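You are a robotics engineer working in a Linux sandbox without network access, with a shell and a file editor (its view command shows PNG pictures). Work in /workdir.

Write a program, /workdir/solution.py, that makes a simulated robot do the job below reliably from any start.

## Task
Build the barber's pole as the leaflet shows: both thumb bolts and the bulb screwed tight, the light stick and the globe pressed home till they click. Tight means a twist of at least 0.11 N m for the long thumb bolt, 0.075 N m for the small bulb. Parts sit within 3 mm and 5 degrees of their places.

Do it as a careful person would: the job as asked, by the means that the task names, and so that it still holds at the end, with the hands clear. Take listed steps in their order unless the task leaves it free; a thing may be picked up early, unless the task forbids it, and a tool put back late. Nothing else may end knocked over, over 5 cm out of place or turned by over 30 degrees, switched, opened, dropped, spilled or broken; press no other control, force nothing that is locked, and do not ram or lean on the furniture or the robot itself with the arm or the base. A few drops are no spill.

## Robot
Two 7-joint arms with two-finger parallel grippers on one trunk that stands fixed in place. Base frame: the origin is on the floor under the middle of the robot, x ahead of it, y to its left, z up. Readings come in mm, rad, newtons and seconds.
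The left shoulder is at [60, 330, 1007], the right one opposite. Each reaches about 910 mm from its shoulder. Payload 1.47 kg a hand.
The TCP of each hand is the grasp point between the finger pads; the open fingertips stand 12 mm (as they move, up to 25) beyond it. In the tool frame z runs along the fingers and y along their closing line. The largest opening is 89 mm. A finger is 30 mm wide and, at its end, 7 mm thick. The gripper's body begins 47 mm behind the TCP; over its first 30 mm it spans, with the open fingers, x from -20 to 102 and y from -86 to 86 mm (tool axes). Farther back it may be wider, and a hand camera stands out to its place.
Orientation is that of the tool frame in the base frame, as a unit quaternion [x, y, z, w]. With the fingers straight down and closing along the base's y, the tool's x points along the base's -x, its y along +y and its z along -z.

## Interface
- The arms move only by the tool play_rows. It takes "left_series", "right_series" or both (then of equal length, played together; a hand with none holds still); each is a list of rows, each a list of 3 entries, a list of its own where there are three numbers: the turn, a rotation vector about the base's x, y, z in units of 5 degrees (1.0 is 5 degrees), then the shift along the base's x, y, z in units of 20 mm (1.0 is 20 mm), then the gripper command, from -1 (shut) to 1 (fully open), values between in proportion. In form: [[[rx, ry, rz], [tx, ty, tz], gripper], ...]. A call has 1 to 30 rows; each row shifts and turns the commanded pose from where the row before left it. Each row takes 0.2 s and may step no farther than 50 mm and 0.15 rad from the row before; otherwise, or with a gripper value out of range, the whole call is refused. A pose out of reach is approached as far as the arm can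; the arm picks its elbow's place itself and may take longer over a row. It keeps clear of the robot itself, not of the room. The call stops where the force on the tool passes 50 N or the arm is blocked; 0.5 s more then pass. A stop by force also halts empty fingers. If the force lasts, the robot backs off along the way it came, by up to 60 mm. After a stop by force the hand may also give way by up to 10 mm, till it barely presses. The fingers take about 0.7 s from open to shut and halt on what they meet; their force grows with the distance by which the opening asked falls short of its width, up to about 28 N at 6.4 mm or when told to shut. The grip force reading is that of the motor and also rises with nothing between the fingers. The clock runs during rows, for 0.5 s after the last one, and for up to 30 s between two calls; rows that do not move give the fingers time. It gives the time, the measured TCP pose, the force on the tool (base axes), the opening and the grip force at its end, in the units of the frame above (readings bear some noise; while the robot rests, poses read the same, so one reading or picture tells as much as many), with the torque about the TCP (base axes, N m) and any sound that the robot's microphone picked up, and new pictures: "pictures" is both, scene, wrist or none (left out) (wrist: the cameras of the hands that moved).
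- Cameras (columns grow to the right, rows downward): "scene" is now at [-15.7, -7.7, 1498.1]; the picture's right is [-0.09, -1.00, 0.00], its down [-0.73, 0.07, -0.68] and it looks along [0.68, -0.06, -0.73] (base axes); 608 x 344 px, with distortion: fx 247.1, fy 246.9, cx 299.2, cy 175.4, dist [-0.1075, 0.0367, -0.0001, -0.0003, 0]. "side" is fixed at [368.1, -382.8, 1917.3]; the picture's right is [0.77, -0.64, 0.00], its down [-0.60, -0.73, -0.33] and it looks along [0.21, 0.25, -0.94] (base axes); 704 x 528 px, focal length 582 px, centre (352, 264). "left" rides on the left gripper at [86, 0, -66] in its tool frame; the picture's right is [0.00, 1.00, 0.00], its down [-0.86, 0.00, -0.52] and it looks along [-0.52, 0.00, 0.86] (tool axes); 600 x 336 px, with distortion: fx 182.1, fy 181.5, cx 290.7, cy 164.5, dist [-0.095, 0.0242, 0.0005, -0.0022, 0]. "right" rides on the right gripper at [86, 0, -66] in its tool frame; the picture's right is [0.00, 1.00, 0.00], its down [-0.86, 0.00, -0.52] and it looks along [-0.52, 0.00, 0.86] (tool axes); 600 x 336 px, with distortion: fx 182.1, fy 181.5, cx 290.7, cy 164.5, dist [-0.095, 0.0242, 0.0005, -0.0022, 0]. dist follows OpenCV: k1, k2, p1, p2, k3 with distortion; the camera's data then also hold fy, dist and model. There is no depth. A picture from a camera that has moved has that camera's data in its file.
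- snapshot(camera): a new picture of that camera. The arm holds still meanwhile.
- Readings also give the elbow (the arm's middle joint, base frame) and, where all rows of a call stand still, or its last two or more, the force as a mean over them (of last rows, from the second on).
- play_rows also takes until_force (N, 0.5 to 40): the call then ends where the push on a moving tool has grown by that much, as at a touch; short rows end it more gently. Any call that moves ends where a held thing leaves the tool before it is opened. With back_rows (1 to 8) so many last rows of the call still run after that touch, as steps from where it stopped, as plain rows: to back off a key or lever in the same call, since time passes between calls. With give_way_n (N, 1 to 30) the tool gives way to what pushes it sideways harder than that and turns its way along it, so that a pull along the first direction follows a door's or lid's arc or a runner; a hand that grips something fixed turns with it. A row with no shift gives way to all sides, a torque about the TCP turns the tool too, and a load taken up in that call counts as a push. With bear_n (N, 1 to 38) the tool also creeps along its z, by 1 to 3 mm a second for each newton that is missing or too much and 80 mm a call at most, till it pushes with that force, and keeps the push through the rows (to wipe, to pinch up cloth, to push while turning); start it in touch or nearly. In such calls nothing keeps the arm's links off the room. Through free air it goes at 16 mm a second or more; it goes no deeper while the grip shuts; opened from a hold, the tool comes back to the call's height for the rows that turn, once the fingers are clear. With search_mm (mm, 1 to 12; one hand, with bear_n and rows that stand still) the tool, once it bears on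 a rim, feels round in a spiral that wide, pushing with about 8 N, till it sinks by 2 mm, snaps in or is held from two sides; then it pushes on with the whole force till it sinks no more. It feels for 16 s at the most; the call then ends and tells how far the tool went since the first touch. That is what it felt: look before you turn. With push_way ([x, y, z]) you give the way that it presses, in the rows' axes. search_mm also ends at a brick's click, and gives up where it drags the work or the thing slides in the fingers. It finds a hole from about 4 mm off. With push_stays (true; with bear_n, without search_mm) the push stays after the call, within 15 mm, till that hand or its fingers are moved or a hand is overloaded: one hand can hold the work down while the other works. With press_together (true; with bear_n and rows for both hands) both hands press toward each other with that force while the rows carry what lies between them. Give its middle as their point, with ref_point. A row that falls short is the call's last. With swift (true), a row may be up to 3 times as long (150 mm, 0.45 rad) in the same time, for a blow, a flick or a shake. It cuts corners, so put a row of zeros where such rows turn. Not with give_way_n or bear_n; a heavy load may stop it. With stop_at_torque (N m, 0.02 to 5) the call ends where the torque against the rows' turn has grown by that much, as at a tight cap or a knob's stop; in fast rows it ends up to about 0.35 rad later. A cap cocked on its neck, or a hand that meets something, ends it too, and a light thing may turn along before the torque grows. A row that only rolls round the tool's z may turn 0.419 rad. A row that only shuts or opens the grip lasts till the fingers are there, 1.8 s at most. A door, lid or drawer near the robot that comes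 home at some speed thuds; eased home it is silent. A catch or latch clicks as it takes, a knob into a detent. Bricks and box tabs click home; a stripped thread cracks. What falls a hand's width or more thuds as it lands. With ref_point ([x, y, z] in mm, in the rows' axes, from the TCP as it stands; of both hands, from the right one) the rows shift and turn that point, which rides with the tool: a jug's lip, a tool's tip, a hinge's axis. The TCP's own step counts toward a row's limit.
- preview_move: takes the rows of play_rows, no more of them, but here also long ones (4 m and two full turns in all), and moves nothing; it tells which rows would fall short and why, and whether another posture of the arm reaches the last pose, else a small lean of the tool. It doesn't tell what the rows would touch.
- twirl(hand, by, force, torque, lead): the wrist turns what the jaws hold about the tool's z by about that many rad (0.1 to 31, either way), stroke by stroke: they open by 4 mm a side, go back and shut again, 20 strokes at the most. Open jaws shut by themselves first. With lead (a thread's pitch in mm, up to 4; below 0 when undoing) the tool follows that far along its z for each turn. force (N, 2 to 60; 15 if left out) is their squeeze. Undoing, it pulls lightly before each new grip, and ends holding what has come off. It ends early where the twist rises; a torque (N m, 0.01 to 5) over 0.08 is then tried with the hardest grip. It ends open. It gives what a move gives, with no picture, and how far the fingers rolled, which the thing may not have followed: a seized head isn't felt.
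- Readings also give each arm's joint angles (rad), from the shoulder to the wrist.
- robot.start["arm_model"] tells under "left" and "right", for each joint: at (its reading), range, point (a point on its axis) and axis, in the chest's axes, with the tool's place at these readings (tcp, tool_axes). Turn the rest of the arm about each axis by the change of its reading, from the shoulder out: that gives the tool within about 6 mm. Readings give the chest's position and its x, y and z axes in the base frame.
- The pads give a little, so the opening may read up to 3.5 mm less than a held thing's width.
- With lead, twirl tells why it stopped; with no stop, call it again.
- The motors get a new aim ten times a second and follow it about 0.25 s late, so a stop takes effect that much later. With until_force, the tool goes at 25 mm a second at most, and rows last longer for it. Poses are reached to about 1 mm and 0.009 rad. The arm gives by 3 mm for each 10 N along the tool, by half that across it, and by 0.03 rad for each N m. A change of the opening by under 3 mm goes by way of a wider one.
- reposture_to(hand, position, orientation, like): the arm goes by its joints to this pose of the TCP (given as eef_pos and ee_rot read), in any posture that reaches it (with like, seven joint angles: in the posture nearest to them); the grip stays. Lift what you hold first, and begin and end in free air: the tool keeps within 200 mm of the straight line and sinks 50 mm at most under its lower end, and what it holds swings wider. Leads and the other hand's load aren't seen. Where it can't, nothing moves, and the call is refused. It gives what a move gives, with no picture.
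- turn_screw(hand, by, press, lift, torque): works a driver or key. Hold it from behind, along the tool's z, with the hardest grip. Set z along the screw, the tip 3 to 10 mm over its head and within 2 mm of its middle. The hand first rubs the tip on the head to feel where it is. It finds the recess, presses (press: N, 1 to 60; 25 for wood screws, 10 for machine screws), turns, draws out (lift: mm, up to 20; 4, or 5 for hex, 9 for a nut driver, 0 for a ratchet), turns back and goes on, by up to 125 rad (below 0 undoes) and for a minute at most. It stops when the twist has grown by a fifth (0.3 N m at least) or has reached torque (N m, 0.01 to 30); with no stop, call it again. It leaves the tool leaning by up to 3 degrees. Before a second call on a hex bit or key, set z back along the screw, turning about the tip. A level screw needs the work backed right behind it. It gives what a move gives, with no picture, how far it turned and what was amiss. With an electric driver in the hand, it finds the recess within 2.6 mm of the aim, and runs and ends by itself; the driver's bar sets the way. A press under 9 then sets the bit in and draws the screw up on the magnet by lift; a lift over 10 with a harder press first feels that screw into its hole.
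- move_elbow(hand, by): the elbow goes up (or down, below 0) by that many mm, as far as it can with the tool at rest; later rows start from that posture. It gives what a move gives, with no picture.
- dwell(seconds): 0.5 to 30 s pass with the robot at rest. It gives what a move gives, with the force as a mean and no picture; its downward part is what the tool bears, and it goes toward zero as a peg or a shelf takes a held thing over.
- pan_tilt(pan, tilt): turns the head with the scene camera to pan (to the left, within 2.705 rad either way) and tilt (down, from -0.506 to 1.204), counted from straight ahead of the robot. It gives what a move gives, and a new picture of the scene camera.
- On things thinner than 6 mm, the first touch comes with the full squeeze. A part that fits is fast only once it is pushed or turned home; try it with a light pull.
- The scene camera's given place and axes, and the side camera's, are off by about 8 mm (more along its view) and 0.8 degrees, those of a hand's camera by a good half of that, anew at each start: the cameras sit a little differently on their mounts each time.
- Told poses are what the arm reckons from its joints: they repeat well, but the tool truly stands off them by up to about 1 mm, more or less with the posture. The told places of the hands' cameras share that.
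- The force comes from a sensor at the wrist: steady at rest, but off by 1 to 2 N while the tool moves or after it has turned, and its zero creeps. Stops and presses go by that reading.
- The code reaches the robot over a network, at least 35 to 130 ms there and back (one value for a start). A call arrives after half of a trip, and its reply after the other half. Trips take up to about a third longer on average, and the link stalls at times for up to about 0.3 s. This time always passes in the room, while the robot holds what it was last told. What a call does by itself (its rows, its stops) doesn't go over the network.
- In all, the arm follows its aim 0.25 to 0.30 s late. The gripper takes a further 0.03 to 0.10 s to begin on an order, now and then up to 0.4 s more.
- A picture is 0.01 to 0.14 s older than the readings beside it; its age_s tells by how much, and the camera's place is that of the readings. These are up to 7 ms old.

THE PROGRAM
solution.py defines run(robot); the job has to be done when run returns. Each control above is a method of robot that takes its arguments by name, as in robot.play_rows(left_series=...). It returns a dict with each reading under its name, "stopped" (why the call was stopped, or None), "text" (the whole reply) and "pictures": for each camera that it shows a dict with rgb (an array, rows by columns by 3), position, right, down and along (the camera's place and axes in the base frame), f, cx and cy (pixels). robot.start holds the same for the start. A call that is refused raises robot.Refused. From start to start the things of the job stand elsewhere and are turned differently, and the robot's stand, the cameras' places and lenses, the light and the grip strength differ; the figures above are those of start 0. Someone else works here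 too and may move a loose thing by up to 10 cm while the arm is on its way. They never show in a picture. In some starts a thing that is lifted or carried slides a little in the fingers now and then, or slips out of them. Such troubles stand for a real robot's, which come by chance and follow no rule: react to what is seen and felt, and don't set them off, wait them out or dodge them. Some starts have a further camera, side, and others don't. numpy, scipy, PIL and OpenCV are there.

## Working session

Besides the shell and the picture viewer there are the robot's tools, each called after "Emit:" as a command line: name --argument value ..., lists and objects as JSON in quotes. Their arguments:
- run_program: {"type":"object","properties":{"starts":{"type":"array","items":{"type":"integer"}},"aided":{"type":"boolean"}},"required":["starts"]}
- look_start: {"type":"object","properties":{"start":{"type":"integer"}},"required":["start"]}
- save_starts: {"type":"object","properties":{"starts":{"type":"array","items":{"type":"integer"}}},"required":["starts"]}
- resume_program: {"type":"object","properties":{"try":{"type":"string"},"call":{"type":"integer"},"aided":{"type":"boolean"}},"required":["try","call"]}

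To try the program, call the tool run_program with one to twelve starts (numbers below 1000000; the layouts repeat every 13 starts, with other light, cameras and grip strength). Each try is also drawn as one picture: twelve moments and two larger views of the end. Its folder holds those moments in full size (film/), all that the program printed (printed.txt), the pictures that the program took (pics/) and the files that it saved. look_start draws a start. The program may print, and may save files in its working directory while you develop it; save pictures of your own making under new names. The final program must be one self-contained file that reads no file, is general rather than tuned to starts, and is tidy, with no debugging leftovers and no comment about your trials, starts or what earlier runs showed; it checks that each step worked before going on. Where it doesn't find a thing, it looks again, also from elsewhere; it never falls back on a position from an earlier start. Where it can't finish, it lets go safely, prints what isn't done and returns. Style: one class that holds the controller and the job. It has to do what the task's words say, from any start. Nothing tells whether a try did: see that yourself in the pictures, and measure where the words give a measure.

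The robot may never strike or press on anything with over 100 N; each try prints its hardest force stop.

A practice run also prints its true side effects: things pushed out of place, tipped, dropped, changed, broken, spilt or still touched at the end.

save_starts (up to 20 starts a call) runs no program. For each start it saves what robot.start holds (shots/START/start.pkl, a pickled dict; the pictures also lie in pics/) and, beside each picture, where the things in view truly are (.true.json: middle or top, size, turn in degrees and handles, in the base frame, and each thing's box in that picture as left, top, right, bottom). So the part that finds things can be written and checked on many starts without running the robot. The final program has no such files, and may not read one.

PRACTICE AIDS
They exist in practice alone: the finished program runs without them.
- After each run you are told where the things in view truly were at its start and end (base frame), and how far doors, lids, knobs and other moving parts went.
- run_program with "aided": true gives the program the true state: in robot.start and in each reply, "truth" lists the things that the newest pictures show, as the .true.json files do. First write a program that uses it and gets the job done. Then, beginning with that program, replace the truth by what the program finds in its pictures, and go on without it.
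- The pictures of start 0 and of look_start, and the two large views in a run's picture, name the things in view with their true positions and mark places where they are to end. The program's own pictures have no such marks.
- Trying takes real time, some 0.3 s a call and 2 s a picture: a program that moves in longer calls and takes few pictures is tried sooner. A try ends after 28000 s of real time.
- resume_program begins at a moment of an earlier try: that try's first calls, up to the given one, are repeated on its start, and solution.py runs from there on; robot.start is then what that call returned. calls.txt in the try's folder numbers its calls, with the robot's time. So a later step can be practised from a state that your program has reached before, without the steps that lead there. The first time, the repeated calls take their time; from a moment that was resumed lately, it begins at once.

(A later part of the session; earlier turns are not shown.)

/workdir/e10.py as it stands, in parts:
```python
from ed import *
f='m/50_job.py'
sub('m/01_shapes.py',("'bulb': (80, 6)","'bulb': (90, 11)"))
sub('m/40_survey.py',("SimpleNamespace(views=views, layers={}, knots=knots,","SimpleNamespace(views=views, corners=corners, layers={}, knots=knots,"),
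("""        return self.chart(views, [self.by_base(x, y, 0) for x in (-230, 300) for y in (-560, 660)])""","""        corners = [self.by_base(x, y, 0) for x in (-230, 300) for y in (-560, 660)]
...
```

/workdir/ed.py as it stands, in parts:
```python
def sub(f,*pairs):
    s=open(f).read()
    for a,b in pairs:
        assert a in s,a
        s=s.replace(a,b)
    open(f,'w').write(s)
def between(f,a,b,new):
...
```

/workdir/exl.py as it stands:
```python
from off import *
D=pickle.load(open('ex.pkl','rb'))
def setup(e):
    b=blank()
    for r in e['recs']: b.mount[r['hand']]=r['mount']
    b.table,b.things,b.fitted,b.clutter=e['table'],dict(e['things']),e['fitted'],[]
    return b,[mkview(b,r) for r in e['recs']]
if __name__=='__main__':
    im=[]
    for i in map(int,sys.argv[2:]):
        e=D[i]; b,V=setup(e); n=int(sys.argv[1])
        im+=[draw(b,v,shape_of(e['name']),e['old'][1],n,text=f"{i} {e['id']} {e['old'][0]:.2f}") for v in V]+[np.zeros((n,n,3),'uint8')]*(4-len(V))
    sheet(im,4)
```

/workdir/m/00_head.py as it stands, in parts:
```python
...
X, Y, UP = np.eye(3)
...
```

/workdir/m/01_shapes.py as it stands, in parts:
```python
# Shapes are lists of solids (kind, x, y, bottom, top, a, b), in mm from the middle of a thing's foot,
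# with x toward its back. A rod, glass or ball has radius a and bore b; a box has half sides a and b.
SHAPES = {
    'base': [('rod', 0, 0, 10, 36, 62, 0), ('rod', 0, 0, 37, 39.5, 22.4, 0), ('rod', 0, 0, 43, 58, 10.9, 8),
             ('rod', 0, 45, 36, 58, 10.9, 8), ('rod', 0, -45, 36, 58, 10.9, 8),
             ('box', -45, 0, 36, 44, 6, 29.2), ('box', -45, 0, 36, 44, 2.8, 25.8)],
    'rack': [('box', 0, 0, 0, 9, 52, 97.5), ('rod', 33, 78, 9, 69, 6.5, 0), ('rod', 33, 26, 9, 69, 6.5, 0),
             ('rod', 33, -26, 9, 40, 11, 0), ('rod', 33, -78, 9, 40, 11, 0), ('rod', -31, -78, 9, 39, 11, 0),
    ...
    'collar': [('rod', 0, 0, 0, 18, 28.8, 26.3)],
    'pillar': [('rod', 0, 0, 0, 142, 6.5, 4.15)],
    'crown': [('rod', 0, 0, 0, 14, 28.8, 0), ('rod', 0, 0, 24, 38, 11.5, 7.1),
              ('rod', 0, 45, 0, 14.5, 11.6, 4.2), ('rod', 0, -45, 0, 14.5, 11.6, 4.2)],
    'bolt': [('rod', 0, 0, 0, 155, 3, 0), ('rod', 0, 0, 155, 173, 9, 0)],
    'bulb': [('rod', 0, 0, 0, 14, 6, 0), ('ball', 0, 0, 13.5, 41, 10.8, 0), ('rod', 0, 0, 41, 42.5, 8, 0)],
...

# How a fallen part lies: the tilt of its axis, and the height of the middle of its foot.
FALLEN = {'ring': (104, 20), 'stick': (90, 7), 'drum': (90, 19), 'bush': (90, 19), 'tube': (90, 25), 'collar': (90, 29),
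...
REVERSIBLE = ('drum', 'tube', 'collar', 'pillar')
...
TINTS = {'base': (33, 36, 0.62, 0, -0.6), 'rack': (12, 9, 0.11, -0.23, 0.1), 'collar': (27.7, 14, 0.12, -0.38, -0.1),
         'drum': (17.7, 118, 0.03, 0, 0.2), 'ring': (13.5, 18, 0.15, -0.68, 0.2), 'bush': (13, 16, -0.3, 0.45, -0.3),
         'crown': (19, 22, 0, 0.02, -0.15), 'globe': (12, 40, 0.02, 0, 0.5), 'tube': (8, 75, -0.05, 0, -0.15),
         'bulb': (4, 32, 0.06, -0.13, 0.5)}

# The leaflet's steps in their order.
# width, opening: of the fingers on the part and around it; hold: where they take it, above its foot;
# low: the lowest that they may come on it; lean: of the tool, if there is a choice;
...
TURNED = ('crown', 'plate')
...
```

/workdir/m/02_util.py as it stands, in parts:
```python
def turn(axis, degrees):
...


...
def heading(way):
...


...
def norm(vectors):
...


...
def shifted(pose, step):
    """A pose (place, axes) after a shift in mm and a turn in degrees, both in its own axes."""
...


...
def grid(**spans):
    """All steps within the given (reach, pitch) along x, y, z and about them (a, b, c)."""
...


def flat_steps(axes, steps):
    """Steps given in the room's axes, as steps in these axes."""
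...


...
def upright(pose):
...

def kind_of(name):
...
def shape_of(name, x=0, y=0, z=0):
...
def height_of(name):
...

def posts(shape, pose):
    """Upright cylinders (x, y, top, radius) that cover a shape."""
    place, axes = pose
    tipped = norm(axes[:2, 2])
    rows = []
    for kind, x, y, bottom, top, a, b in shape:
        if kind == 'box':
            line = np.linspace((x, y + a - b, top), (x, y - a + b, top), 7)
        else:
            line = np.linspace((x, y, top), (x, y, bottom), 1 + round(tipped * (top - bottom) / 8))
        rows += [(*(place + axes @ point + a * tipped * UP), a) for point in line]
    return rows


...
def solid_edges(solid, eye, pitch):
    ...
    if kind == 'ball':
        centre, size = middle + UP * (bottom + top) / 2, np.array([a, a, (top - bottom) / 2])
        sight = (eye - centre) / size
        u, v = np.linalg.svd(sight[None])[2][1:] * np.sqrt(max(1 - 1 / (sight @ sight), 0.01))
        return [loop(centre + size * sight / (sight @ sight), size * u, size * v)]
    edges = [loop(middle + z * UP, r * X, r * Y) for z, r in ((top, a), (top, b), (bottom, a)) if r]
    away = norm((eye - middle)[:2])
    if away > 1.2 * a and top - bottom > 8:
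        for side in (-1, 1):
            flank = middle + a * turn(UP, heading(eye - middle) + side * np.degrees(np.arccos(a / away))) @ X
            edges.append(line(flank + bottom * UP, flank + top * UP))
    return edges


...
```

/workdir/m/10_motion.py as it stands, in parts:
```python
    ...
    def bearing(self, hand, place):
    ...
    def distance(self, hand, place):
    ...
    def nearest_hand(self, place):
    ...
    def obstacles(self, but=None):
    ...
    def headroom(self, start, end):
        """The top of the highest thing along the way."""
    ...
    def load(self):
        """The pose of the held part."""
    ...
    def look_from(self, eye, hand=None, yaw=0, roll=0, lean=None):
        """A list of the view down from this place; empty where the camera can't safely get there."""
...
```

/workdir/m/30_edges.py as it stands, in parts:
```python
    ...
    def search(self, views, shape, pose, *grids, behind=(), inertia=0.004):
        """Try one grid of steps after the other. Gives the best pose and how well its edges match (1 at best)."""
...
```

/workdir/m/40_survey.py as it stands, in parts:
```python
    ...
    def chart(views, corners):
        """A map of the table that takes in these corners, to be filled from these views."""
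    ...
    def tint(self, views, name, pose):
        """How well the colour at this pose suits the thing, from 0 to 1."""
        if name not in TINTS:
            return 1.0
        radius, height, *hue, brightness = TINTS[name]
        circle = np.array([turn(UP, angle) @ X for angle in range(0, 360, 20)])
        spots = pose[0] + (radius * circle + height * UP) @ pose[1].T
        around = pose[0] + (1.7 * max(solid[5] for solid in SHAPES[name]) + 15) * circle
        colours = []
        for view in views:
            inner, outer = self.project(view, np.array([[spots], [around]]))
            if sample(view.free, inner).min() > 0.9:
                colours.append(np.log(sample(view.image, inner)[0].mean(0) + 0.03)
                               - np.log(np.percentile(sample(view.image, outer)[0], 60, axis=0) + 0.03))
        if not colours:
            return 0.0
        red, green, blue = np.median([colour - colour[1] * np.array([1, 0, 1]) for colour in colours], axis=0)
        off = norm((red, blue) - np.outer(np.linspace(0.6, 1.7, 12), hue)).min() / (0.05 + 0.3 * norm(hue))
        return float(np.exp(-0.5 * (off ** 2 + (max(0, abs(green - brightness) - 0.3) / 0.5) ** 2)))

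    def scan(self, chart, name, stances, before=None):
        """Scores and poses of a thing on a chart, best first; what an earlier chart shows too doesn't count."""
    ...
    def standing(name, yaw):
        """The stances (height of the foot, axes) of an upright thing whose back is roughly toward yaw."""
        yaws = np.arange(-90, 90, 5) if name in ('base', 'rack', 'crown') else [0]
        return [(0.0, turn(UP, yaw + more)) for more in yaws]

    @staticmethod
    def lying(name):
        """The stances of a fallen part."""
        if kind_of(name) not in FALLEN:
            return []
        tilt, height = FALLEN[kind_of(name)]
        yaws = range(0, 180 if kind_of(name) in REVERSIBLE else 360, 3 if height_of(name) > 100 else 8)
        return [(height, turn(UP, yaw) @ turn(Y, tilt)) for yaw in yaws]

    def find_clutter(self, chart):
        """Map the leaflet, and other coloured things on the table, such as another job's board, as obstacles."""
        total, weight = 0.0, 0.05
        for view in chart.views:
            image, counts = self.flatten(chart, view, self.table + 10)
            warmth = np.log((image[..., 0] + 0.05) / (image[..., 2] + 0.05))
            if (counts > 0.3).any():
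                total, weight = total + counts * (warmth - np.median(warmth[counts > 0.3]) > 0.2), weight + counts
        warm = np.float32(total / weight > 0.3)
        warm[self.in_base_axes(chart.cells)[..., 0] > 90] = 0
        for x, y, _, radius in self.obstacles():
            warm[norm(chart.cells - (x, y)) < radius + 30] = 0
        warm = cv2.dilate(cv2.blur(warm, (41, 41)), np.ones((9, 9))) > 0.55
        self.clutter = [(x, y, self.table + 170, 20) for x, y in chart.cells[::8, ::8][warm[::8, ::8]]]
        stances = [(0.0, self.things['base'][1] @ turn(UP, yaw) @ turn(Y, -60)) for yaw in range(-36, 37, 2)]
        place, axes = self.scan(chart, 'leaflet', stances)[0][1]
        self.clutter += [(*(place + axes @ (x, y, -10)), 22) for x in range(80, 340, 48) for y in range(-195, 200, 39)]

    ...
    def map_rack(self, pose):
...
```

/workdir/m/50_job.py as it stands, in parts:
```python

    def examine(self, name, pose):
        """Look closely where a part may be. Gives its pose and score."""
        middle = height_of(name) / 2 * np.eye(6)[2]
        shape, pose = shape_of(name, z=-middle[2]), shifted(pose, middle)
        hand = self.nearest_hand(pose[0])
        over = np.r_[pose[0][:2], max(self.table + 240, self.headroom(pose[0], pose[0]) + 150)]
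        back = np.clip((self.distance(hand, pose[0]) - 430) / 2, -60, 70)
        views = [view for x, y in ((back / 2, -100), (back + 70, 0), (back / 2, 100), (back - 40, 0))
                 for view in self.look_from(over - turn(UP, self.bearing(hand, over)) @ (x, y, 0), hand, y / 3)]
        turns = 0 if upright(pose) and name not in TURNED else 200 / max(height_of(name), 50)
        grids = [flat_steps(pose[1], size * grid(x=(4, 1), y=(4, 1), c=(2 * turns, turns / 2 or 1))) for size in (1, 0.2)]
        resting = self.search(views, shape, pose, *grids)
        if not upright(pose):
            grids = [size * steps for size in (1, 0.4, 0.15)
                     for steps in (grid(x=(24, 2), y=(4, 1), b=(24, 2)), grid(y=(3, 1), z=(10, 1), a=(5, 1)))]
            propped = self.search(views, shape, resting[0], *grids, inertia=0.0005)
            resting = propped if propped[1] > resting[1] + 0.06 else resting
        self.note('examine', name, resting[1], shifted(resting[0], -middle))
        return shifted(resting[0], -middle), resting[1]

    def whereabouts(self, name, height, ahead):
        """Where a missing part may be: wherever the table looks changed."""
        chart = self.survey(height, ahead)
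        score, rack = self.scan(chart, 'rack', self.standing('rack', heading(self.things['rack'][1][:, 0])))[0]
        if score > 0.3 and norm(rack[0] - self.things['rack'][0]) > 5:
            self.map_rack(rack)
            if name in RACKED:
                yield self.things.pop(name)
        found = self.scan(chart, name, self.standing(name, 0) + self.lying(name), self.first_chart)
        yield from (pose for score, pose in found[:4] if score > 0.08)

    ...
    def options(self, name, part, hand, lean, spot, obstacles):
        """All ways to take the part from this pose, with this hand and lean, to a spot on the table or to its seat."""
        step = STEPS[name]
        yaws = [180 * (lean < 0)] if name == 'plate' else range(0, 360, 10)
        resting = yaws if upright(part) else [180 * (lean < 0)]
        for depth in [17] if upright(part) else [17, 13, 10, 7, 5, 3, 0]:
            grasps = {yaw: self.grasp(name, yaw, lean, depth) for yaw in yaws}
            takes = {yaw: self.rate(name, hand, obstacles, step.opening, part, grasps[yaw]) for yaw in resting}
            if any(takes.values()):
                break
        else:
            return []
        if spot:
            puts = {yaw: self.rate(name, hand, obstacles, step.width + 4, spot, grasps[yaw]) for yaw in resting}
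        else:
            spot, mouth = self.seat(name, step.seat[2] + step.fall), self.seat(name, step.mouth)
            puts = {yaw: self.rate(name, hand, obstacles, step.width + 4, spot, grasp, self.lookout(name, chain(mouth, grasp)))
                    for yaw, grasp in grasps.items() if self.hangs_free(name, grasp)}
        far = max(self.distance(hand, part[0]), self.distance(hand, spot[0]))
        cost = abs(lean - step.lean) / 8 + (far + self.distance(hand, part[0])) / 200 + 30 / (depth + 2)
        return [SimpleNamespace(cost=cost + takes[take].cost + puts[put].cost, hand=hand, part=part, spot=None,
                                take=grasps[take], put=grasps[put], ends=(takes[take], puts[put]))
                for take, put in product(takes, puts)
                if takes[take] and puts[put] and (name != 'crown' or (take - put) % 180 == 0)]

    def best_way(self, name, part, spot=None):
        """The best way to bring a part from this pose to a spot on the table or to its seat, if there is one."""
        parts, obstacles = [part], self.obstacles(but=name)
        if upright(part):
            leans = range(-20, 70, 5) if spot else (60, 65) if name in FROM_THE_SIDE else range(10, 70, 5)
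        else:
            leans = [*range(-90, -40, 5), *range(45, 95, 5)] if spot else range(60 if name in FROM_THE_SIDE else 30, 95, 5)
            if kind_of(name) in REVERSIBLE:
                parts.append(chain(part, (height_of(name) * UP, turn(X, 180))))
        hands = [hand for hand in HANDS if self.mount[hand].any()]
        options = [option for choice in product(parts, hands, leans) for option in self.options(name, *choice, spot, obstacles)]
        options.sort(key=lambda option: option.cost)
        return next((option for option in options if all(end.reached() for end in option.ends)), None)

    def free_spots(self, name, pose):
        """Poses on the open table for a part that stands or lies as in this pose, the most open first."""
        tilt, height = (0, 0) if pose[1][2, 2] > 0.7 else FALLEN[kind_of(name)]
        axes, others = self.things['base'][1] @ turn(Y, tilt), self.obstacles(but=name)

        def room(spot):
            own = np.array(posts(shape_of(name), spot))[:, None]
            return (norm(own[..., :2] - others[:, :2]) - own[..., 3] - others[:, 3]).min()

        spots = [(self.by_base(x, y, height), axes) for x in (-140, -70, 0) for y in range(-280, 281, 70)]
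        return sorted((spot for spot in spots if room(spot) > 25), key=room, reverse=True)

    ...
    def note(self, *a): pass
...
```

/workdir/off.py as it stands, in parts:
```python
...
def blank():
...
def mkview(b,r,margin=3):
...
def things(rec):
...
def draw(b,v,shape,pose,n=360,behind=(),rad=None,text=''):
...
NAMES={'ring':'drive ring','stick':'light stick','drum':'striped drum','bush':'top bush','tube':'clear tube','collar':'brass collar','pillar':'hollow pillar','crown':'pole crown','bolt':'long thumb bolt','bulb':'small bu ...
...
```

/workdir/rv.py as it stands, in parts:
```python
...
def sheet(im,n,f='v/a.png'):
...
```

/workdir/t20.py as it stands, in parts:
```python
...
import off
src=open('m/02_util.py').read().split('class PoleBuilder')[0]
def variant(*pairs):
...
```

```bash
cd /workdir && cat > e.py <<'E'
from ed import *
between('m/01_shapes.py','# How a fallen part lies','REVERSIBLE','''# The tilts at which a fallen part may lie, where that is not only on its side.
FALLEN = {'ring': (104, 180), 'bush': (90, 180), 'crown': (), 'bolt': (87.7,), 'globe': (69, 95, 120, 145, 180)}
''')
sub('m/01_shapes.py',('''         'bulb': (4, 32, 0.06, -0.13, 0.5)}
''','''         'bulb': (4, 32, 0.06, -0.13, 0.5)}
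BRASS_ENDS = {'bolt': (4, 164, 0.16, -0.55, 0), 'bulb': (3, 7, 0.16, -0.55, -0.1), 'globe': (14, 3, 0.12, -0.42, 0)}
'''))
sub('m/02_util.py',('''def posts(shape, pose):''','''def tilts_of(name):
    return FALLEN.get(kind_of(name), (90,))


def resting(shape, axes):
    """The stance (height of its origin, axes) of a shape that rests on the table."""
    rise, tipped = axes[2, 2], norm(axes[:2, 2])
    return max(np.hypot(a * tipped, (top - bottom) / 2 * rise) - (top + bottom) / 2 * rise if kind == 'ball'
               else a * tipped - min(top * rise, bottom * rise) for kind, _, _, bottom, top, a, _ in shape), axes


def posts(shape, pose):'''))
sub('m/40_survey.py',('''        if name not in TINTS:
            return 1.0
        radius, height, *hue, brightness = TINTS[name]
''','''        tints = TINTS if upright(pose) else TINTS | BRASS_ENDS
        if kind_of(name) not in tints:
            return 1.0
        radius, height, *hue, brightness = tints[kind_of(name)]
'''),("for solid in SHAPES[name]) + 15)","for solid in shape_of(name)) + 15)"),
("if name in ('base', 'rack', 'crown') else [0]","if name in ('base', 'rack', *TURNED) else [0]"))
between('m/40_survey.py','''    def lying(name):''','    def find_clutter','''    def lying(name, pitch):
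        """The stances of a fallen part, this many degrees apart."""
        return [resting(shape_of(name), turn(UP, yaw) @ turn(Y, tilt)) for tilt in tilts_of(name)
                for yaw in range(0, 1 if tilt == 180 else 180 if kind_of(name) in REVERSIBLE else 360, pitch)]

''')
between('m/50_job.py','    def examine(self','    def whereabouts','''    def settle(self, views, name, guess):
        """How a part rests that is somewhere about this pose: on a level, or else propped up. Gives its pose and score."""
        middle, long = height_of(name) / 2 * np.eye(6)[2], height_of(name) > 100
        shape, centre = shape_of(name, z=-middle[2]), shifted(guess, middle)[0]

        def fit(pose, steps, sizes, level=None):
            steps = [flat_steps(pose[1] if level is None else level.T @ pose[1], each) for each in steps]
            pose, score = self.search(views, shape, pose, *(size * each for size in sizes for each in steps), inertia=0.0005)
            over = pose[0][2] - self.table - resting(shape, pose[1])[0]
            return pose, score * self.tint(views, name, shifted(pose, -middle)) * np.interp(over, (-8, -2, 3, 8), (0, 1, 1, 0.9))

        stances = [resting(shape, guess[1])]
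        if not long:
            stances += [resting(shape, axes) for _, axes in self.standing(name, 0)[::4] + self.lying(name, 24)]
        elif not upright(guess):
            stances.append(resting(shape, turn(UP, 180) @ guess[1]))
        wide = (grid(x=(30, 3), y=(6, 1.5), z=(4.5, 9), c=(6, 1.5)) if long and not upright(guess)
                else grid(x=(12, 2), y=(12, 2), z=(9, 9), c=(8, 8)))
        wide[:, 2] -= wide[:, 2].min()
        found = [fit((np.r_[centre[:2], self.table + height], axes), [wide], [1], turn(UP, heading(axes[:, 2])))
                 for height, axes in stances]
        found = [fit(pose, [grid(x=(2, 1), y=(2, 1), c=(1, 0.5) if long else (6, 2))], (1, 0.4))
                 for pose, _ in sorted(found, key=lambda item: -item[1])[:3]]
        for pose, _ in found[:]:
            steps = grid(x=(24, 2), y=(4, 1), b=(24, 2)), grid(y=(3, 1), z=(10, 1), a=(5, 1) if long else (15, 3))
            pose, score = fit(pose, steps, (1, 0.4, 0.15), pose[1])
            found.append((pose, score - 0.06))
        pose, score = max(found, key=lambda item: item[1])
        return shifted(pose, -middle), score

    def examine(self, name, guess):
        """Look closely where a part may be. Gives its pose and score."""
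        centre = guess[0] + height_of(name) / 2 * guess[1][:, 2]
        hand = self.nearest_hand(centre)
        over = np.r_[centre[:2], max(self.table + 240, self.headroom(centre, centre) + 150)]
        back = np.clip((self.distance(hand, centre) - 430) / 2, -60, 70)
        views = [view for x, y in ((back / 2, -100), (back + 70, 0), (back / 2, 100), (back - 40, 0))
                 for view in self.look_from(over - turn(UP, self.bearing(hand, over)) @ (x, y, 0), hand, y / 3)]
        pose, score = self.settle(views, name, guess)
        self.note('examine', name, score, pose)
        return pose, score

''')
sub('m/50_job.py',("self.lying(name), self.first_chart)","self.lying(name, 3 if height_of(name) > 100 else 10), self.first_chart)"),
('''        tilt, height = (0, 0) if pose[1][2, 2] > 0.7 else FALLEN[kind_of(name)]
        axes, others = self.things['base'][1] @ turn(Y, tilt), self.obstacles(but=name)
''','''        tilt = 0 if pose[1][2, 2] > 0.7 else min(tilts_of(name), default=0)
        height, axes = resting(shape_of(name), self.things['base'][1] @ turn(Y, tilt))
        others = self.obstacles(but=name)
'''),('''        resting = yaws if upright(part) else [180 * (lean < 0)]
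''','''        sides = yaws if upright(part) else [180 * (lean < 0)]
'''),("for yaw in resting}","for yaw in sides}"))
E
python e.py; cat > t23.py <<'E'
from exl import *
k=int(sys.argv[1]); R={}
for i,e in enumerate(D):
    if i%2!=k: continue
    T=e['T']; m=lambda p:p[0]+p[1][:,2]*height_of(e['name'])/2
    if not T or (len(sys.argv)>2 and str(i) not in sys.argv[2:]): continue
    g=norm(m(e['pose'])-T['centre'])
    if g>45 and e['old'][0]<0.12: continue
    b,V=setup(e); t=time.time(); p,s=b.settle(V,e['name'],e['pose']); R[i]=p,s
    print(i,e['name'],f"g{g:.0f} t{T['tilt']} old {e['old'][0]:.2f} {norm(m(e['old'][1])-T['centre']):.0f} new {s:.2f} {norm(m(p)-T['centre']):.0f} tilt {np.degrees(np.arccos(p[1][2,2].clip(-1,1))):.0f} tint {b.tint(V,e['name'],p):.2f} {time.time()-t:.0f}s",flush=True)
pickle.dump(R,open(f't23_{k}.pkl','wb'))
E
export OMP_NUM_THREADS=1 OPENBLAS_NUM_THREADS=1; python t23.py 0 >o0.txt 2>&1 & python t23.py 1 >o1.txt 2>&1; wait; sort -n o0.txt o1.txt
```

```text
0 ring g11 t0 old 0.46 4 new 0.71 2 tilt 0 tint 0.99 14s
1 stick g108 t90 old 0.13 109 new 0.16 113 tilt 0 tint 1.00 2s
2 stick g9 t90 old 0.46 9 new 0.46 2 tilt 90 tint 1.00 4s
4 drum g3 t0 old 0.70 2 new 0.70 2 tilt 0 tint 1.00 3s
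5 ring g1 t0 old 0.78 0 new 0.77 1 tilt 0 tint 1.00 11s
7 stick g2 t90 old 0.56 2 new 0.56 2 tilt 90 tint 1.00 4s
9 drum g10 t80 old 0.61 1 new 0.01 10 tilt 90 tint 0.02 3s
11 bush g1138 t180 old 0.22 1128 new 0.12 1144 tilt 90 tint 0.44 14s
12 bush g1142 t180 old 0.20 1142 new 0.12 1143 tilt 90 tint 0.48 14s
13 bush g1205 t180 old 0.51 1192 new 0.05 1212 tilt 90 tint 0.17 2s
15 tube g2 t90 old 0.40 2 new 0.40 2 tilt 90 tint 1.00 9s
17 collar g2 t0 old 0.71 1 new 0.70 1 tilt 0 tint 0.98 14s
18 collar g1 t0 old 0.72 1 new 0.71 1 tilt 0 tint 0.99 14s
19 collar g1 t0 old 0.71 1 new 0.71 1 tilt 0 tint 0.99 15s
21 pillar 1 g12 t0 old 0.24 9 new 0.40 1 tilt 0 tint 1.00 3s
23 pillar 1 g42 t0 old 0.05 43 new 0.38 4 tilt 2 tint 1.00 3s
25 pillar 1 g8 t0 old 0.38 8 new 0.43 1 tilt 0 tint 1.00 2s
26 pillar 1 g103 t0 old 0.13 85 new 0.11 93 tilt 90 tint 1.00 4s
30 pillar 2 g1 t0 old 0.52 1 new 0.52 1 tilt 0 tint 1.00 2s
32 crown g9 t32 old 0.16 10 new 0.22 11 tilt 0 tint 1.00 30s
33 crown g8 t32 old 0.20 8 new 0.20 11 tilt 0 tint 0.99 32s
34 crown g9 t32 old 0.17 10 new 0.22 10 tilt 0 tint 1.00 30s
36 bolt 1 g5 t87 old 0.36 8 new 0.37 5 tilt 88 tint 0.99 6s
37 bolt 1 g25 t87 old 0.26 25 new 0.36 5 tilt 88 tint 1.00 6s
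38 bolt 1 g23 t87 old 0.30 21 new 0.37 6 tilt 88 tint 0.98 6s
39 bolt 1 g2 t87 old 0.28 4 new 0.36 6 tilt 88 tint 1.00 6s
40 bolt 1 g8 t87 old 0.36 8 new 0.37 6 tilt 88 tint 0.99 5s
41 bolt 1 g7 t87 old 0.36 8 new 0.37 6 tilt 88 tint 0.99 6s
42 bolt 1 g21 t87 old 0.28 21 new 0.37 6 tilt 88 tint 0.97 6s
43 bolt 1 g1 t87 old 0.28 2 new 0.36 6 tilt 88 tint 1.00 6s
44 bolt 1 g26 t87 old 0.28 24 new 0.35 5 tilt 88 tint 0.99 6s
45 bolt 1 g8 t87 old 0.36 8 new 0.36 6 tilt 88 tint 0.99 6s
46 bolt 1 g7 t87 old 0.35 10 new 0.38 5 tilt 88 tint 0.99 7s
47 bolt 1 g24 t87 old 0.27 25 new 0.36 6 tilt 88 tint 1.00 5s
48 bolt 1 g21 t87 old 0.32 19 new 0.37 6 tilt 88 tint 0.98 6s
49 bolt 1 g2 t87 old 0.35 6 new 0.35 5 tilt 88 tint 1.00 7s
51 bolt 2 g1 t87 old 0.39 3 new 0.39 2 tilt 88 tint 0.99 7s
52 bolt 2 g3 t87 old 0.41 3 new 0.40 3 tilt 88 tint 0.97 6s
53 bolt 2 g3 t87 old 0.40 2 new 0.39 2 tilt 88 tint 0.98 7s
55 bulb g3 t90 old 0.33 4 new 0.29 2 tilt 90 tint 1.00 6s
56 bulb g15 t90 old 0.22 16 new 0.34 2 tilt 90 tint 1.00 7s
57 bulb g14 t90 old 0.27 15 new 0.33 2 tilt 90 tint 1.00 5s
58 bulb g9 t90 old 0.19 12 new 0.32 2 tilt 90 tint 1.00 8s
60 globe g6 t144 old 0.47 7 new 0.56 1 tilt 145 tint 0.96 25s
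62 ring g15 t0 old 0.18 12 new 0.60 1 tilt 0 tint 0.98 11s
63 ring g19 t0 old 0.26 36 new 0.51 4 tilt 3 tint 1.00 9s
65 stick g2 t0 old 0.63 1 new 0.63 1 tilt 0 tint 1.00 2s
67 drum g9 t81 old 0.62 1 new 0.40 9 tilt 90 tint 1.00 9s
69 ring g0 t180 old 0.44 0 new 0.71 0 tilt 180 tint 0.99 16s
71 ring g3 t180 old 0.44 4 new 0.71 1 tilt 180 tint 0.99 16s
73 stick g10 t90 old 0.46 3 new 0.42 2 tilt 90 tint 1.00 5s
74 stick g4 t90 old 0.46 3 new 0.42 2 tilt 88 tint 1.00 4s
75 stick g16 t90 old 0.43 28 new 0.32 14 tilt 88 tint 1.00 4s
77 drum g1 t90 old 0.56 1 new 0.55 1 tilt 90 tint 0.98 7s
79 ring g1 t0 old 0.78 0 new 0.77 0 tilt 0 tint 1.00 14s
81 stick g1 t90 old 0.55 2 new 0.55 2 tilt 90 tint 1.00 5s
82 drum g1 t0 old 0.53 2 new 0.52 2 tilt 0 tint 1.00 1s
83 bush g28 t0 old -0.07 26 new 0.70 1 tilt 1 tint 0.98 11s
84 bush g0 t0 old 0.77 1 new 0.74 1 tilt 0 tint 0.95 9s
86 tube g1 t0 old 0.50 1 new 0.50 1 tilt 0 tint 0.99 4s
88 collar g1 t0 old 0.63 1 new 0.63 1 tilt 0 tint 0.99 12s
90 pillar 1 g4 t90 old 0.44 1 new 0.43 7 tilt 90 tint 1.00 3s
91 pillar 1 g5 t0 old 0.59 2 new 0.57 2 tilt 0 tint 1.00 3s
93 pillar 2 g16 t0 old 0.18 17 new 0.50 2 tilt 0 tint 1.00 2s
94 pillar 2 g143 t0 old 0.17 142 new 0.17 143 tilt 90 tint 1.00 3s
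95 pillar 2 g380 t0 old 0.21 380 new 0.25 358 tilt 90 tint 1.00 1s
96 pillar 2 g142 t0 old 0.17 142 new 0.18 143 tilt 90 tint 1.00 3s
98 pillar 2 g22 t0 old 0.13 22 new 0.43 2 tilt 0 tint 1.00 2s
102 bolt 1 g2 t87 old 0.42 2 new 0.42 3 tilt 88 tint 0.99 6s
104 bolt 2 g5 t87 old 0.33 5 new 0.38 1 tilt 88 tint 1.00 6s
105 bolt 2 g322 t87 old 0.33 316 new 0.26 340 tilt 88 tint 0.76 7s
106 bolt 2 g339 t87 old 0.34 340 new 0.30 342 tilt 88 tint 0.87 7s
107 bolt 2 g8 t87 old 0.30 11 new 0.33 4 tilt 88 tint 1.00 5s
108 plate g16 t0 old 0.41 19 new 0.46 36 tilt 0 tint 1.00 5s
109 plate g15 t0 old 0.39 16 new 0.59 1 tilt 0 tint 1.00 8s
110 bolt 2 g2 t1 old 0.53 1 new 0.48 1 tilt 0 tint 1.00 2s
111 plate g4 t0 old 0.56 3 new 0.63 1 tilt 0 tint 1.00 7s
112 bolt 2 g1 t1 old 0.44 3 new 0.38 3 tilt 0 tint 1.00 2s
113 plate g11 t0 old 0.48 13 new 0.48 28 tilt 0 tint 1.00 4s
114 plate g2 t0 old 0.59 2 new 0.67 1 tilt 0 tint 1.00 8s
115 drum g2 t0 old 0.62 1 new 0.62 2 tilt 0 tint 1.00 3s
```

```bash
cd /workdir && cat > e.py <<'E'
from ed import *
between('m/01_shapes.py','BRASS_ENDS','\n# The leaflet','''FALLEN_TINTS = {'bolt': (4, 164, 0.16, -0.65, 0), 'bulb': (3, 7, 0.16, -0.55, -0.1), 'globe': (14, 3, 0.12, -0.42, 0),
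                'ring': TINTS['ring'], 'bush': TINTS['bush'], 'collar': TINTS['collar']}
''')
sub('m/40_survey.py',("TINTS | BRASS_ENDS","FALLEN_TINTS"))
between('m/50_job.py','    def settle(self','    def examine','''    def settle(self, views, name, guess):
        """How a part rests that is somewhere about this pose: on a level, or else propped up. Gives its pose and score."""
        middle, long = height_of(name) / 2 * np.eye(6)[2], height_of(name) > 100
        shape, (centre, axes) = shape_of(name, z=-middle[2]), shifted(guess, middle)

        def fit(pose, *grids):
            pose, score = self.search(views, shape, pose, *grids, inertia=0.0005)
            foot = shifted(pose, -middle)
            sunk = pose[0][2] < self.table + resting(shape, pose[1])[0] - 4
            taken = any(norm(foot[0] - other[0]) < 10 for other in self.things.values())
            return pose, 0 if sunk or taken else score * self.tint(views, name, foot)

        def slide(pose, *grids):
            return fit(pose, *(flat_steps(turn(UP, -heading(pose[1][:, 2])) @ pose[1], steps) for steps in grids))

        if long and not upright(guess):
            attitudes, wide = [axes, turn(UP, 180) @ axes], grid(x=(30, 3), y=(6, 1.5), c=(6, 1.5))
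        else:
            attitudes = [axes for _, axes in self.standing(name, 0)[::4] + self.lying(name, 24) * (not long)]
            wide = grid(x=(14, 2), y=(14, 2), c=(8, 8))
        levels = {round(top) for x, y, top, radius in [(*centre[:2], self.table, 0), *self.obstacles()]
                  if top < self.table + 38 and norm(centre[:2] - (x, y)) < radius + 15}
        found = [slide((centre, axes), wide)] + [slide((np.r_[centre[:2], level + resting(shape, axes)[0]], axes), wide)
                                                 for axes, level in product(attitudes, levels)]
        near = grid(x=(2, 1), y=(2, 1), c=(1, 0.5) if long else (6, 2))
        found = [slide(pose, near, 0.4 * near) for pose, _ in sorted(found, key=lambda item: -item[1])[:3]]
        leaning = grid(x=(24, 2), y=(4, 1), b=(24, 2)), grid(y=(3, 1), z=(10, 1), a=(5, 1) if long else (24, 3))
        propped = [fit(pose, *(size * steps for size in (1, 0.4, 0.15) for steps in leaning)) for pose, _ in found]
        pose, score = max(found + [(pose, score - 0.06) for pose, score in propped], key=lambda item: item[1])
        return shifted(pose, -middle), score

''')
sub('t23.py',("    b,V=setup(e); t","    if 38<i<49 or i in(18,19,33,34,5,79): continue\n    b,V=setup(e); t"))
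E
python e.py; export OMP_NUM_THREADS=1 OPENBLAS_NUM_THREADS=1; python t23.py 0 >o0.txt 2>&1 & python t23.py 1 >o1.txt 2>&1; wait; sort -n o0.txt o1.txt | sed 's/ tint 1.00//; s/ old [-0-9.]* [0-9]* new//' | paste - - 
```

```text
0 ring g11 t0 0.71 2 tilt 0 tint 0.98 14s	1 stick g108 t90 0.17 113 tilt 0 7s
2 stick g9 t90 0.52 2 tilt 90 7s	4 drum g3 t0 0.70 2 tilt 0 6s
7 stick g2 t90 0.55 2 tilt 90 7s	9 drum g10 t80 0.54 1 tilt 79 5s
11 bush g1138 t180 0.14 1149 tilt 90 tint 0.55 14s	12 bush g1142 t180 0.12 1141 tilt 90 tint 0.50 11s
13 bush g1205 t180 0.05 1212 tilt 90 tint 0.17 1s	15 tube g2 t90 0.40 2 tilt 90 10s
17 collar g2 t0 0.70 1 tilt 0 tint 0.98 10s	21 pillar 1 g12 t0 0.46 1 tilt 0 4s
23 pillar 1 g42 t0 0.10 28 tilt 0 6s	25 pillar 1 g8 t0 0.48 1 tilt 0 5s
26 pillar 1 g103 t0 0.11 93 tilt 90 5s	30 pillar 2 g1 t0 0.52 1 tilt 0 3s
32 crown g9 t32 0.22 10 tilt 0 21s	36 bolt 1 g5 t87 0.37 5 tilt 88 tint 0.99 7s
37 bolt 1 g25 t87 0.36 5 tilt 88 8s	38 bolt 1 g23 t87 0.38 6 tilt 88 tint 0.99 6s
49 bolt 1 g2 t87 0.35 6 tilt 88 tint 0.99 8s	51 bolt 2 g1 t87 0.39 3 tilt 88 8s
52 bolt 2 g3 t87 0.40 2 tilt 88 tint 0.98 6s	53 bolt 2 g3 t87 0.39 2 tilt 88 tint 0.97 8s
55 bulb g3 t90 0.29 2 tilt 90 7s	56 bulb g15 t90 0.34 2 tilt 90 5s
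57 bulb g14 t90 0.34 2 tilt 90 5s	58 bulb g9 t90 0.32 2 tilt 90 tint 0.99 4s
60 globe g6 t144 0.55 1 tilt 145 tint 0.96 12s	62 ring g15 t0 0.66 1 tilt 0 tint 0.99 10s
63 ring g19 t0 0.67 1 tilt 0 12s	65 stick g2 t0 0.63 1 tilt 0 4s
67 drum g9 t81 0.56 1 tilt 98 10s	69 ring g0 t180 0.71 0 tilt 180 tint 0.99 13s
71 ring g3 t180 0.71 1 tilt 180 tint 0.99 12s	73 stick g10 t90 0.47 2 tilt 90 6s
74 stick g4 t90 0.47 2 tilt 88 7s	75 stick g16 t90 0.36 14 tilt 88 5s
77 drum g1 t90 0.56 1 tilt 90 8s	81 stick g1 t90 0.55 2 tilt 90 6s
82 drum g1 t0 0.53 2 tilt 0 3s	83 bush g28 t0 0.70 1 tilt 3 tint 0.98 9s
84 bush g0 t0 0.74 1 tilt 0 tint 0.95 9s	86 tube g1 t0 0.50 1 tilt 0 tint 0.99 10s
88 collar g1 t0 0.63 1 tilt 0 tint 0.99 10s	90 pillar 1 g4 t90 0.43 7 tilt 90 5s
91 pillar 1 g5 t0 0.60 2 tilt 0 5s	93 pillar 2 g16 t0 0.55 2 tilt 0 6s
94 pillar 2 g143 t0 0.17 143 tilt 90 5s	95 pillar 2 g380 t0 0.27 362 tilt 90 1s
96 pillar 2 g142 t0 0.18 143 tilt 90 5s	98 pillar 2 g22 t0 0.51 1 tilt 0 5s
102 bolt 1 g2 t87 0.42 2 tilt 88 7s	104 bolt 2 g5 t87 0.38 1 tilt 88 tint 0.99 6s
105 bolt 2 g322 t87 0.24 340 tilt 88 tint 0.68 8s	106 bolt 2 g339 t87 0.27 342 tilt 88 tint 0.80 7s
107 bolt 2 g8 t87 0.33 4 tilt 88 tint 0.99 6s	108 plate g16 t0 0.48 39 tilt 0 4s
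109 plate g15 t0 0.65 4 tilt 0 5s	110 bolt 2 g2 t1 0.54 7 tilt 4 6s
111 plate g4 t0 0.63 1 tilt 0 6s	112 bolt 2 g1 t1 0.44 3 tilt 0 6s
113 plate g11 t0 0.50 27 tilt 2 4s	114 plate g2 t0 0.66 1 tilt 0 8s
115 drum g2 t0 0.62 2 tilt 0 6s	
```

```bash
cd /workdir && cat > t24.py <<'E'
from exl import *
R={**pickle.load(open('t23_0.pkl','rb')),**pickle.load(open('t23_1.pkl','rb'))}
im=[]; n=int(sys.argv[1])
for i in map(int,sys.argv[2:]):
    e=D[i]; b,V=setup(e)
    im+=[draw(b,v,shape_of(e['name']),R[i][0],n,text=f"{i} {e['id']} {R[i][1]:.2f}") for v in V]+[np.zeros((n,n,3),'uint8')]*(4-len(V))
sheet(im,4 if n>250 else 8)
E
python t24.py 350 36 90 106
```

```text
(no output)
```

View /workdir/v/a.png

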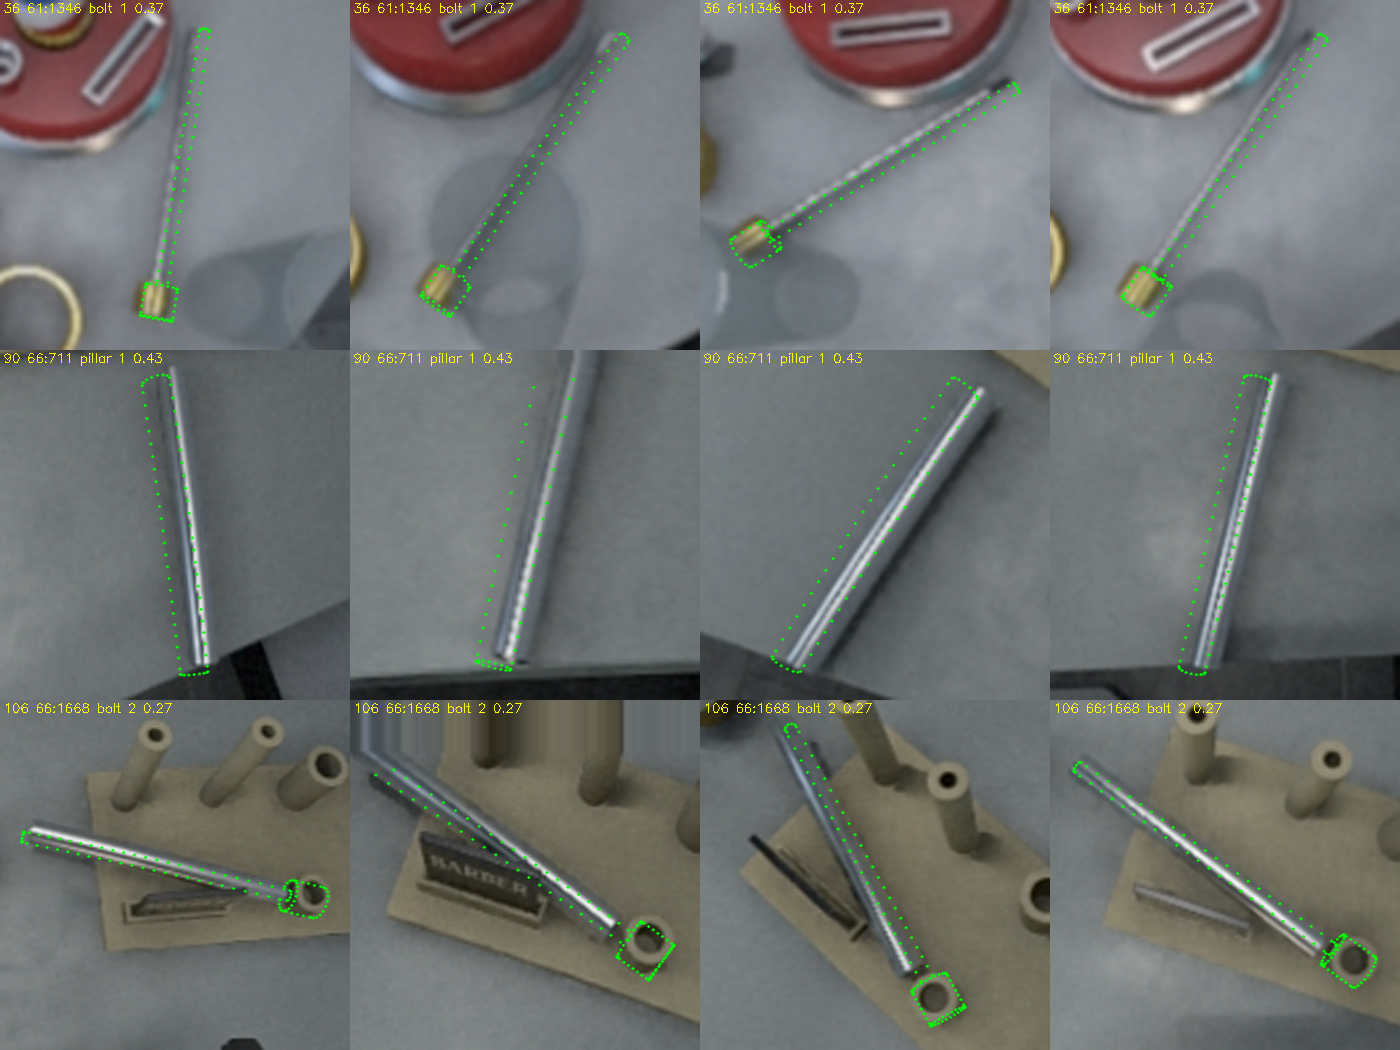

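```bash
cd /workdir && cat > e.py <<'E'
from ed import *
sub('m/01_shapes.py',("'pillar': [('rod',","'pillar': [('steel',"),("'bolt': [('rod',","'bolt': [('steel',"),
("A rod, glass or ball has radius a and bore b; a box has half sides a and b.","A box has half sides a and b; the others are round, with radius a and bore b."))
sub('m/02_util.py',('''        for side in (-1, 1):
            flank = middle + a * turn(UP, heading(eye - middle) + side * np.degrees(np.arccos(a / away))) @ X
''','''        gleam = [22] if kind == 'steel' and abs(eye[2] - (bottom + top) / 2) < away else []
        for side, angle in product((-1, 1), [np.degrees(np.arccos(a / away))] + gleam):
            flank = middle + a * turn(UP, heading(eye - middle) + side * angle) @ X
'''))
sub('m/50_job.py',('''        pose, score = max(found + [(pose, score - 0.06) for pose, score in propped], key=lambda item: item[1])
        return shifted(pose, -middle), score
''','''        found += [(pose, score - 0.06) for pose, score in propped if not upright(pose)]
        pose, score = max(found, key=lambda item: item[1])
        return shifted(pose, -middle), score * min(1, 0.45 * len(views))
'''))
E
python e.py; export OMP_NUM_THREADS=1 OPENBLAS_NUM_THREADS=1; L="36 37 38 49 51 52 53 90 94 95 26 102 104 105 107 110 21 30"; python t23.py 0 $L >o0.txt 2>&1 & python t23.py 1 $L >o1.txt 2>&1; wait; sort -n o0.txt o1.txt | sed 's/ tint 1.00//; s/ old [-0-9.]* [0-9]* new//' | paste - - 
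cat > t25.py <<'E'
from off import *
# whereabouts offline
for d,rec in load(sys.argv[1]):
    b=blank(); first=None
    for i,r in enumerate(rec):
        if 'survey' not in r: continue
        cur,n,st,corners=r['survey']; b.__dict__.update(pickle.loads(st))
        ch=b.chart([mkview(b,q) for q in rec[i-n+1:i+1]],corners)
        nxt=rec[i+1]['label'].split(' ',1)[1] if i+1<len(rec) else ''
        if first is None or nxt!=cur: first=ch; continue
        if len(sys.argv)>2 and not re.search(sys.argv[2],cur): continue
        name=cur; T={tuple(t['centre']):t for q in rec[i-n+1:i+1] for t in q['truth']}.values()
        t0=time.time(); s,rack=b.scan(ch,'rack',b.standing('rack',heading(b.things['rack'][1][:,0])))[0]
        o=f"{d[-2:]}:{r['label']} n{n} rack {s:.2f} {norm(rack[0]-b.things['rack'][0]):.0f}"
        R=[t for t in T if t['name']=='pole parts stand']
        if R: o+=f"/{norm(R[0]['centre'][:2]-b.things['rack'][0][:2]):.0f}"
        if s>.3 and norm(rack[0]-b.things['rack'][0])>3: b.map_rack(rack); b.things.pop(name,None)
        F=b.scan(ch,name,b.standing(name,0)+b.lying(name,3 if height_of(name)>100 else 10),first)
        T=[t for t in T if t['name']==NAMES[kind_of(name)] and t['centre'][2]<850]
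        print(o,[t['tilt'] for t in T],*[f"| {s:.2f} {'u' if upright(p) else 'l'} {[int(norm(p[0]+p[1][:,2]*height_of(name)/2-t['centre'])) for t in T]}" for s,p in F[:4]],f'{time.time()-t0:.0f}s',flush=True)
E
python t25.py 028_start61 >o0.txt 2>&1 & python t25.py '028_start6[0236]' >o1.txt 2>&1; wait; cat o0.txt o1.txt
```

```text
21 pillar 1 g12 t0 0.46 1 tilt 0 6s	26 pillar 1 g103 t0 0.06 93 tilt 90 9s
30 pillar 2 g1 t0 0.52 1 tilt 0 3s	36 bolt 1 g5 t87 0.41 6 tilt 88 11s
37 bolt 1 g25 t87 0.14 11 tilt 88 tint 0.36 11s	38 bolt 1 g23 t87 0.17 11 tilt 88 tint 0.40 11s
49 bolt 1 g2 t87 0.41 7 tilt 88 11s	51 bolt 2 g1 t87 0.38 3 tilt 88 tint 0.99 12s
52 bolt 2 g3 t87 0.37 2 tilt 88 tint 0.98 13s	53 bolt 2 g3 t87 0.38 4 tilt 88 tint 0.99 12s
90 pillar 1 g4 t90 0.47 1 tilt 90 9s	94 pillar 2 g143 t0 0.17 142 tilt 90 8s
95 pillar 2 g380 t0 0.14 358 tilt 90 2s	102 bolt 1 g2 t87 0.44 2 tilt 88 10s
104 bolt 2 g5 t87 0.36 4 tilt 88 11s	105 bolt 2 g322 t87 0.29 341 tilt 88 tint 0.75 12s
107 bolt 2 g8 t87 0.36 4 tilt 88 tint 0.99 10s	110 bolt 2 g2 t1 0.54 1 tilt 0 5s
61:212 stick n8 rack 0.43 2/2 [90] | 0.55 l [2] | 0.47 l [2] | 0.39 l [28] | 0.36 l [11] 23s
61:321 drum n8 rack 0.45 1/2 [80] | 0.31 l [10] | 0.16 l [14] | 0.13 l [30] | 0.09 l [129] 13s
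61:417 bush n8 rack 0.46 2/2 [180] | 0.10 l [1143] | 0.03 l [953] | 0.02 l [918] | 0.02 l [938] 12s
61:450 bush n8 rack 0.43 2/2 [180] | 0.10 l [1141] | 0.09 l [1207] | 0.04 l [926] | 0.03 l [951] 11s
61:551 tube n8 rack 0.45 2/2 [90] | 0.40 l [1] | 0.20 l [28] | 0.18 l [24] | 0.16 l [55] 15s
61:669 collar n8 rack 0.48 2/2 [0] | 0.61 u [1] | 0.15 l [266] | 0.14 l [110] | 0.13 l [42] 11s
61:808 pillar 1 n8 rack 0.42 2/2 [0, 0] | 0.21 u [53, 11] | 0.11 u [43, 44] | 0.06 u [95, 49] | 0.06 u [192, 154] 17s
61:891 pillar 1 n8 rack 0.42 2/2 [0, 0] | 0.34 u [49, 8] | 0.14 l [464, 506] | 0.11 l [499, 541] | 0.11 l [574, 615] 16s
61:1036 pillar 2 n8 rack 0.38 2/2 [0, 0] | 0.34 u [0, 353] | 0.23 l [91, 420] | 0.18 l [72, 388] | 0.15 l [87, 416] 14s
61:1152 crown n8 rack 0.37 2/2 [32] | 0.15 u [8] | 0.06 u [41] | 0.05 u [58] | 0.05 u [37] 13s
61:1186 crown n8 rack 0.37 2/2 [32] | 0.18 u [7] | 0.06 u [245] | 0.05 u [53] | 0.05 u [68] 14s
61:1235 crown n8 rack 0.39 3/2 [32] | 0.15 u [9] | 0.06 u [282] | 0.06 u [77] | 0.05 u [72] 15s
61:1330 bolt 1 n8 rack 0.32 2/2 [0, 87] | 0.34 l [219, 6] | 0.32 l [239, 22] | 0.30 l [200, 26] | 0.28 l [219, 4] 23s
61:1442 bolt 1 n8 rack 0.34 2/2 [0, 87] | 0.34 l [219, 6] | 0.30 l [240, 23] | 0.29 l [202, 24] | 0.28 l [219, 4] 22s
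61:1554 bolt 1 n8 rack 0.34 2/2 [0, 87] | 0.35 l [220, 5] | 0.32 l [202, 23] | 0.30 l [243, 26] | 0.29 l [219, 4] 20s
61:1696 bolt 2 n8 rack 0.28 2/2 [87, 87] | 0.38 l [1, 67] | 0.34 l [23, 71] | 0.31 l [28, 77] | 0.31 l [19, 74] 21s
61:1839 bulb n8 rack 0.27 2/2 [90] | 0.24 l [14] | 0.24 l [4] | 0.18 l [13] | 0.18 l [5] 13s
61:1975 globe n8 rack 0.26 2/2 [144] | 0.56 l [0] | 0.40 l [5] | 0.39 l [7] | 0.36 l [5] 27s
60:215 stick n8 rack 0.42 0/3 [90] | 0.27 l [9] | 0.21 l [14] | 0.19 l [15] | 0.18 l [22] 23s
60:313 drum n8 rack 0.42 0/3 [0] | 0.56 u [2] | 0.08 l [90] | 0.07 l [40] | 0.06 l [43] 13s
62:157 ring n8 rack 0.49 1/1 [0] | 0.15 l [19] | 0.11 l [20] | 0.09 l [36] | 0.09 l [18] 16s
62:260 stick n8 rack 0.45 1/1 [0] | 0.57 u [1] | 0.21 l [82] | 0.18 l [69] | 0.16 l [81] 19s
62:373 drum n8 rack 0.45 1/1 [81] | 0.29 l [8] | 0.20 l [24] | 0.15 l [23] | 0.14 l [37] 14s
63:158 ring n8 rack 0.47 2/1 [180] | 0.73 l [1] | 0.14 l [13] | 0.10 l [31] | 0.09 l [14] 20s
63:309 stick n8 rack 0.42 2/1 [90] | 0.29 l [9] | 0.28 l [10] | 0.22 l [12] | 0.22 l [37] 22s
63:461 drum n8 rack 0.40 6/5 [90] | 0.45 l [0] | 0.20 l [26] | 0.20 l [21] | 0.12 l [37] 15s
66:155 ring n8 rack 0.48 2/2 [0] | 0.67 u [0] | 0.33 l [164] | 0.19 l [27] | 0.11 l [189] 21s
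66:255 stick n8 rack 0.42 0/1 [90] | 0.43 l [0] | 0.34 l [18] | 0.17 l [23] | 0.16 l [37] 22s
66:400 bush n8 rack 0.48 0/1 [0] | 0.74 u [0] | 0.14 l [117] | 0.11 l [21] | 0.10 l [104] 16s
66:492 tube n8 rack 0.46 0/1 [0] | 0.51 u [1] | 0.13 l [50] | 0.12 u [48] | 0.12 l [55] 16s
66:592 collar n8 rack 0.46 1/1 [0] | 0.66 u [1] | 0.21 l [33] | 0.13 u [118] | 0.08 l [36] 15s
66:694 pillar 1 n8 rack 0.42 1/1 [0, 90] | 0.45 l [189, 2] | 0.35 l [190, 11] | 0.35 l [212, 25] | 0.32 l [171, 21] 15s
66:1115 pillar 2 n8 rack 0.44 0/1 [0] | 0.19 u [16] | 0.05 l [511] | 0.05 l [583] | 0.04 l [525] 14s
66:1167 pillar 2 n8 rack 0.40 1/1 [0] | 0.10 l [515] | 0.07 l [568] | 0.07 l [590] | 0.06 l [563] 12s
66:1202 pillar 2 n8 rack 0.46 1/1 [0] | 0.11 u [808] | 0.05 u [464] | 0.05 l [507] | 0.05 l [528] 14s
66:1346 crown n8 rack 0.43 1/1 [0] | 0.03 u [532] | 0.02 u [542] | 0.02 u [516] | 0.01 u [523] 15s
66:1364 crown n8 rack 0.41 0/1 [0] | 0.05 u [476] | 0.04 u [205] | 0.02 u [494] | 0.02 u [533] 11s
66:1396 crown n8 rack 0.44 1/1 [0] | 0.07 u [460] | 0.06 u [506] | 0.05 u [513] | 0.04 u [539] 12s
66:1488 bolt 1 n8 rack 0.37 0/1 [0, 87] | 0.42 l [232, 2] | 0.32 l [214, 24] | 0.31 l [231, 3] | 0.31 l [247, 25] 18s
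66:1619 bolt 2 n8 rack 0.28 1/1 [87, 87] | 0.38 l [7, 281] | 0.37 l [338, 427] | 0.35 l [321, 419] | 0.31 l [338, 432] 21s
```

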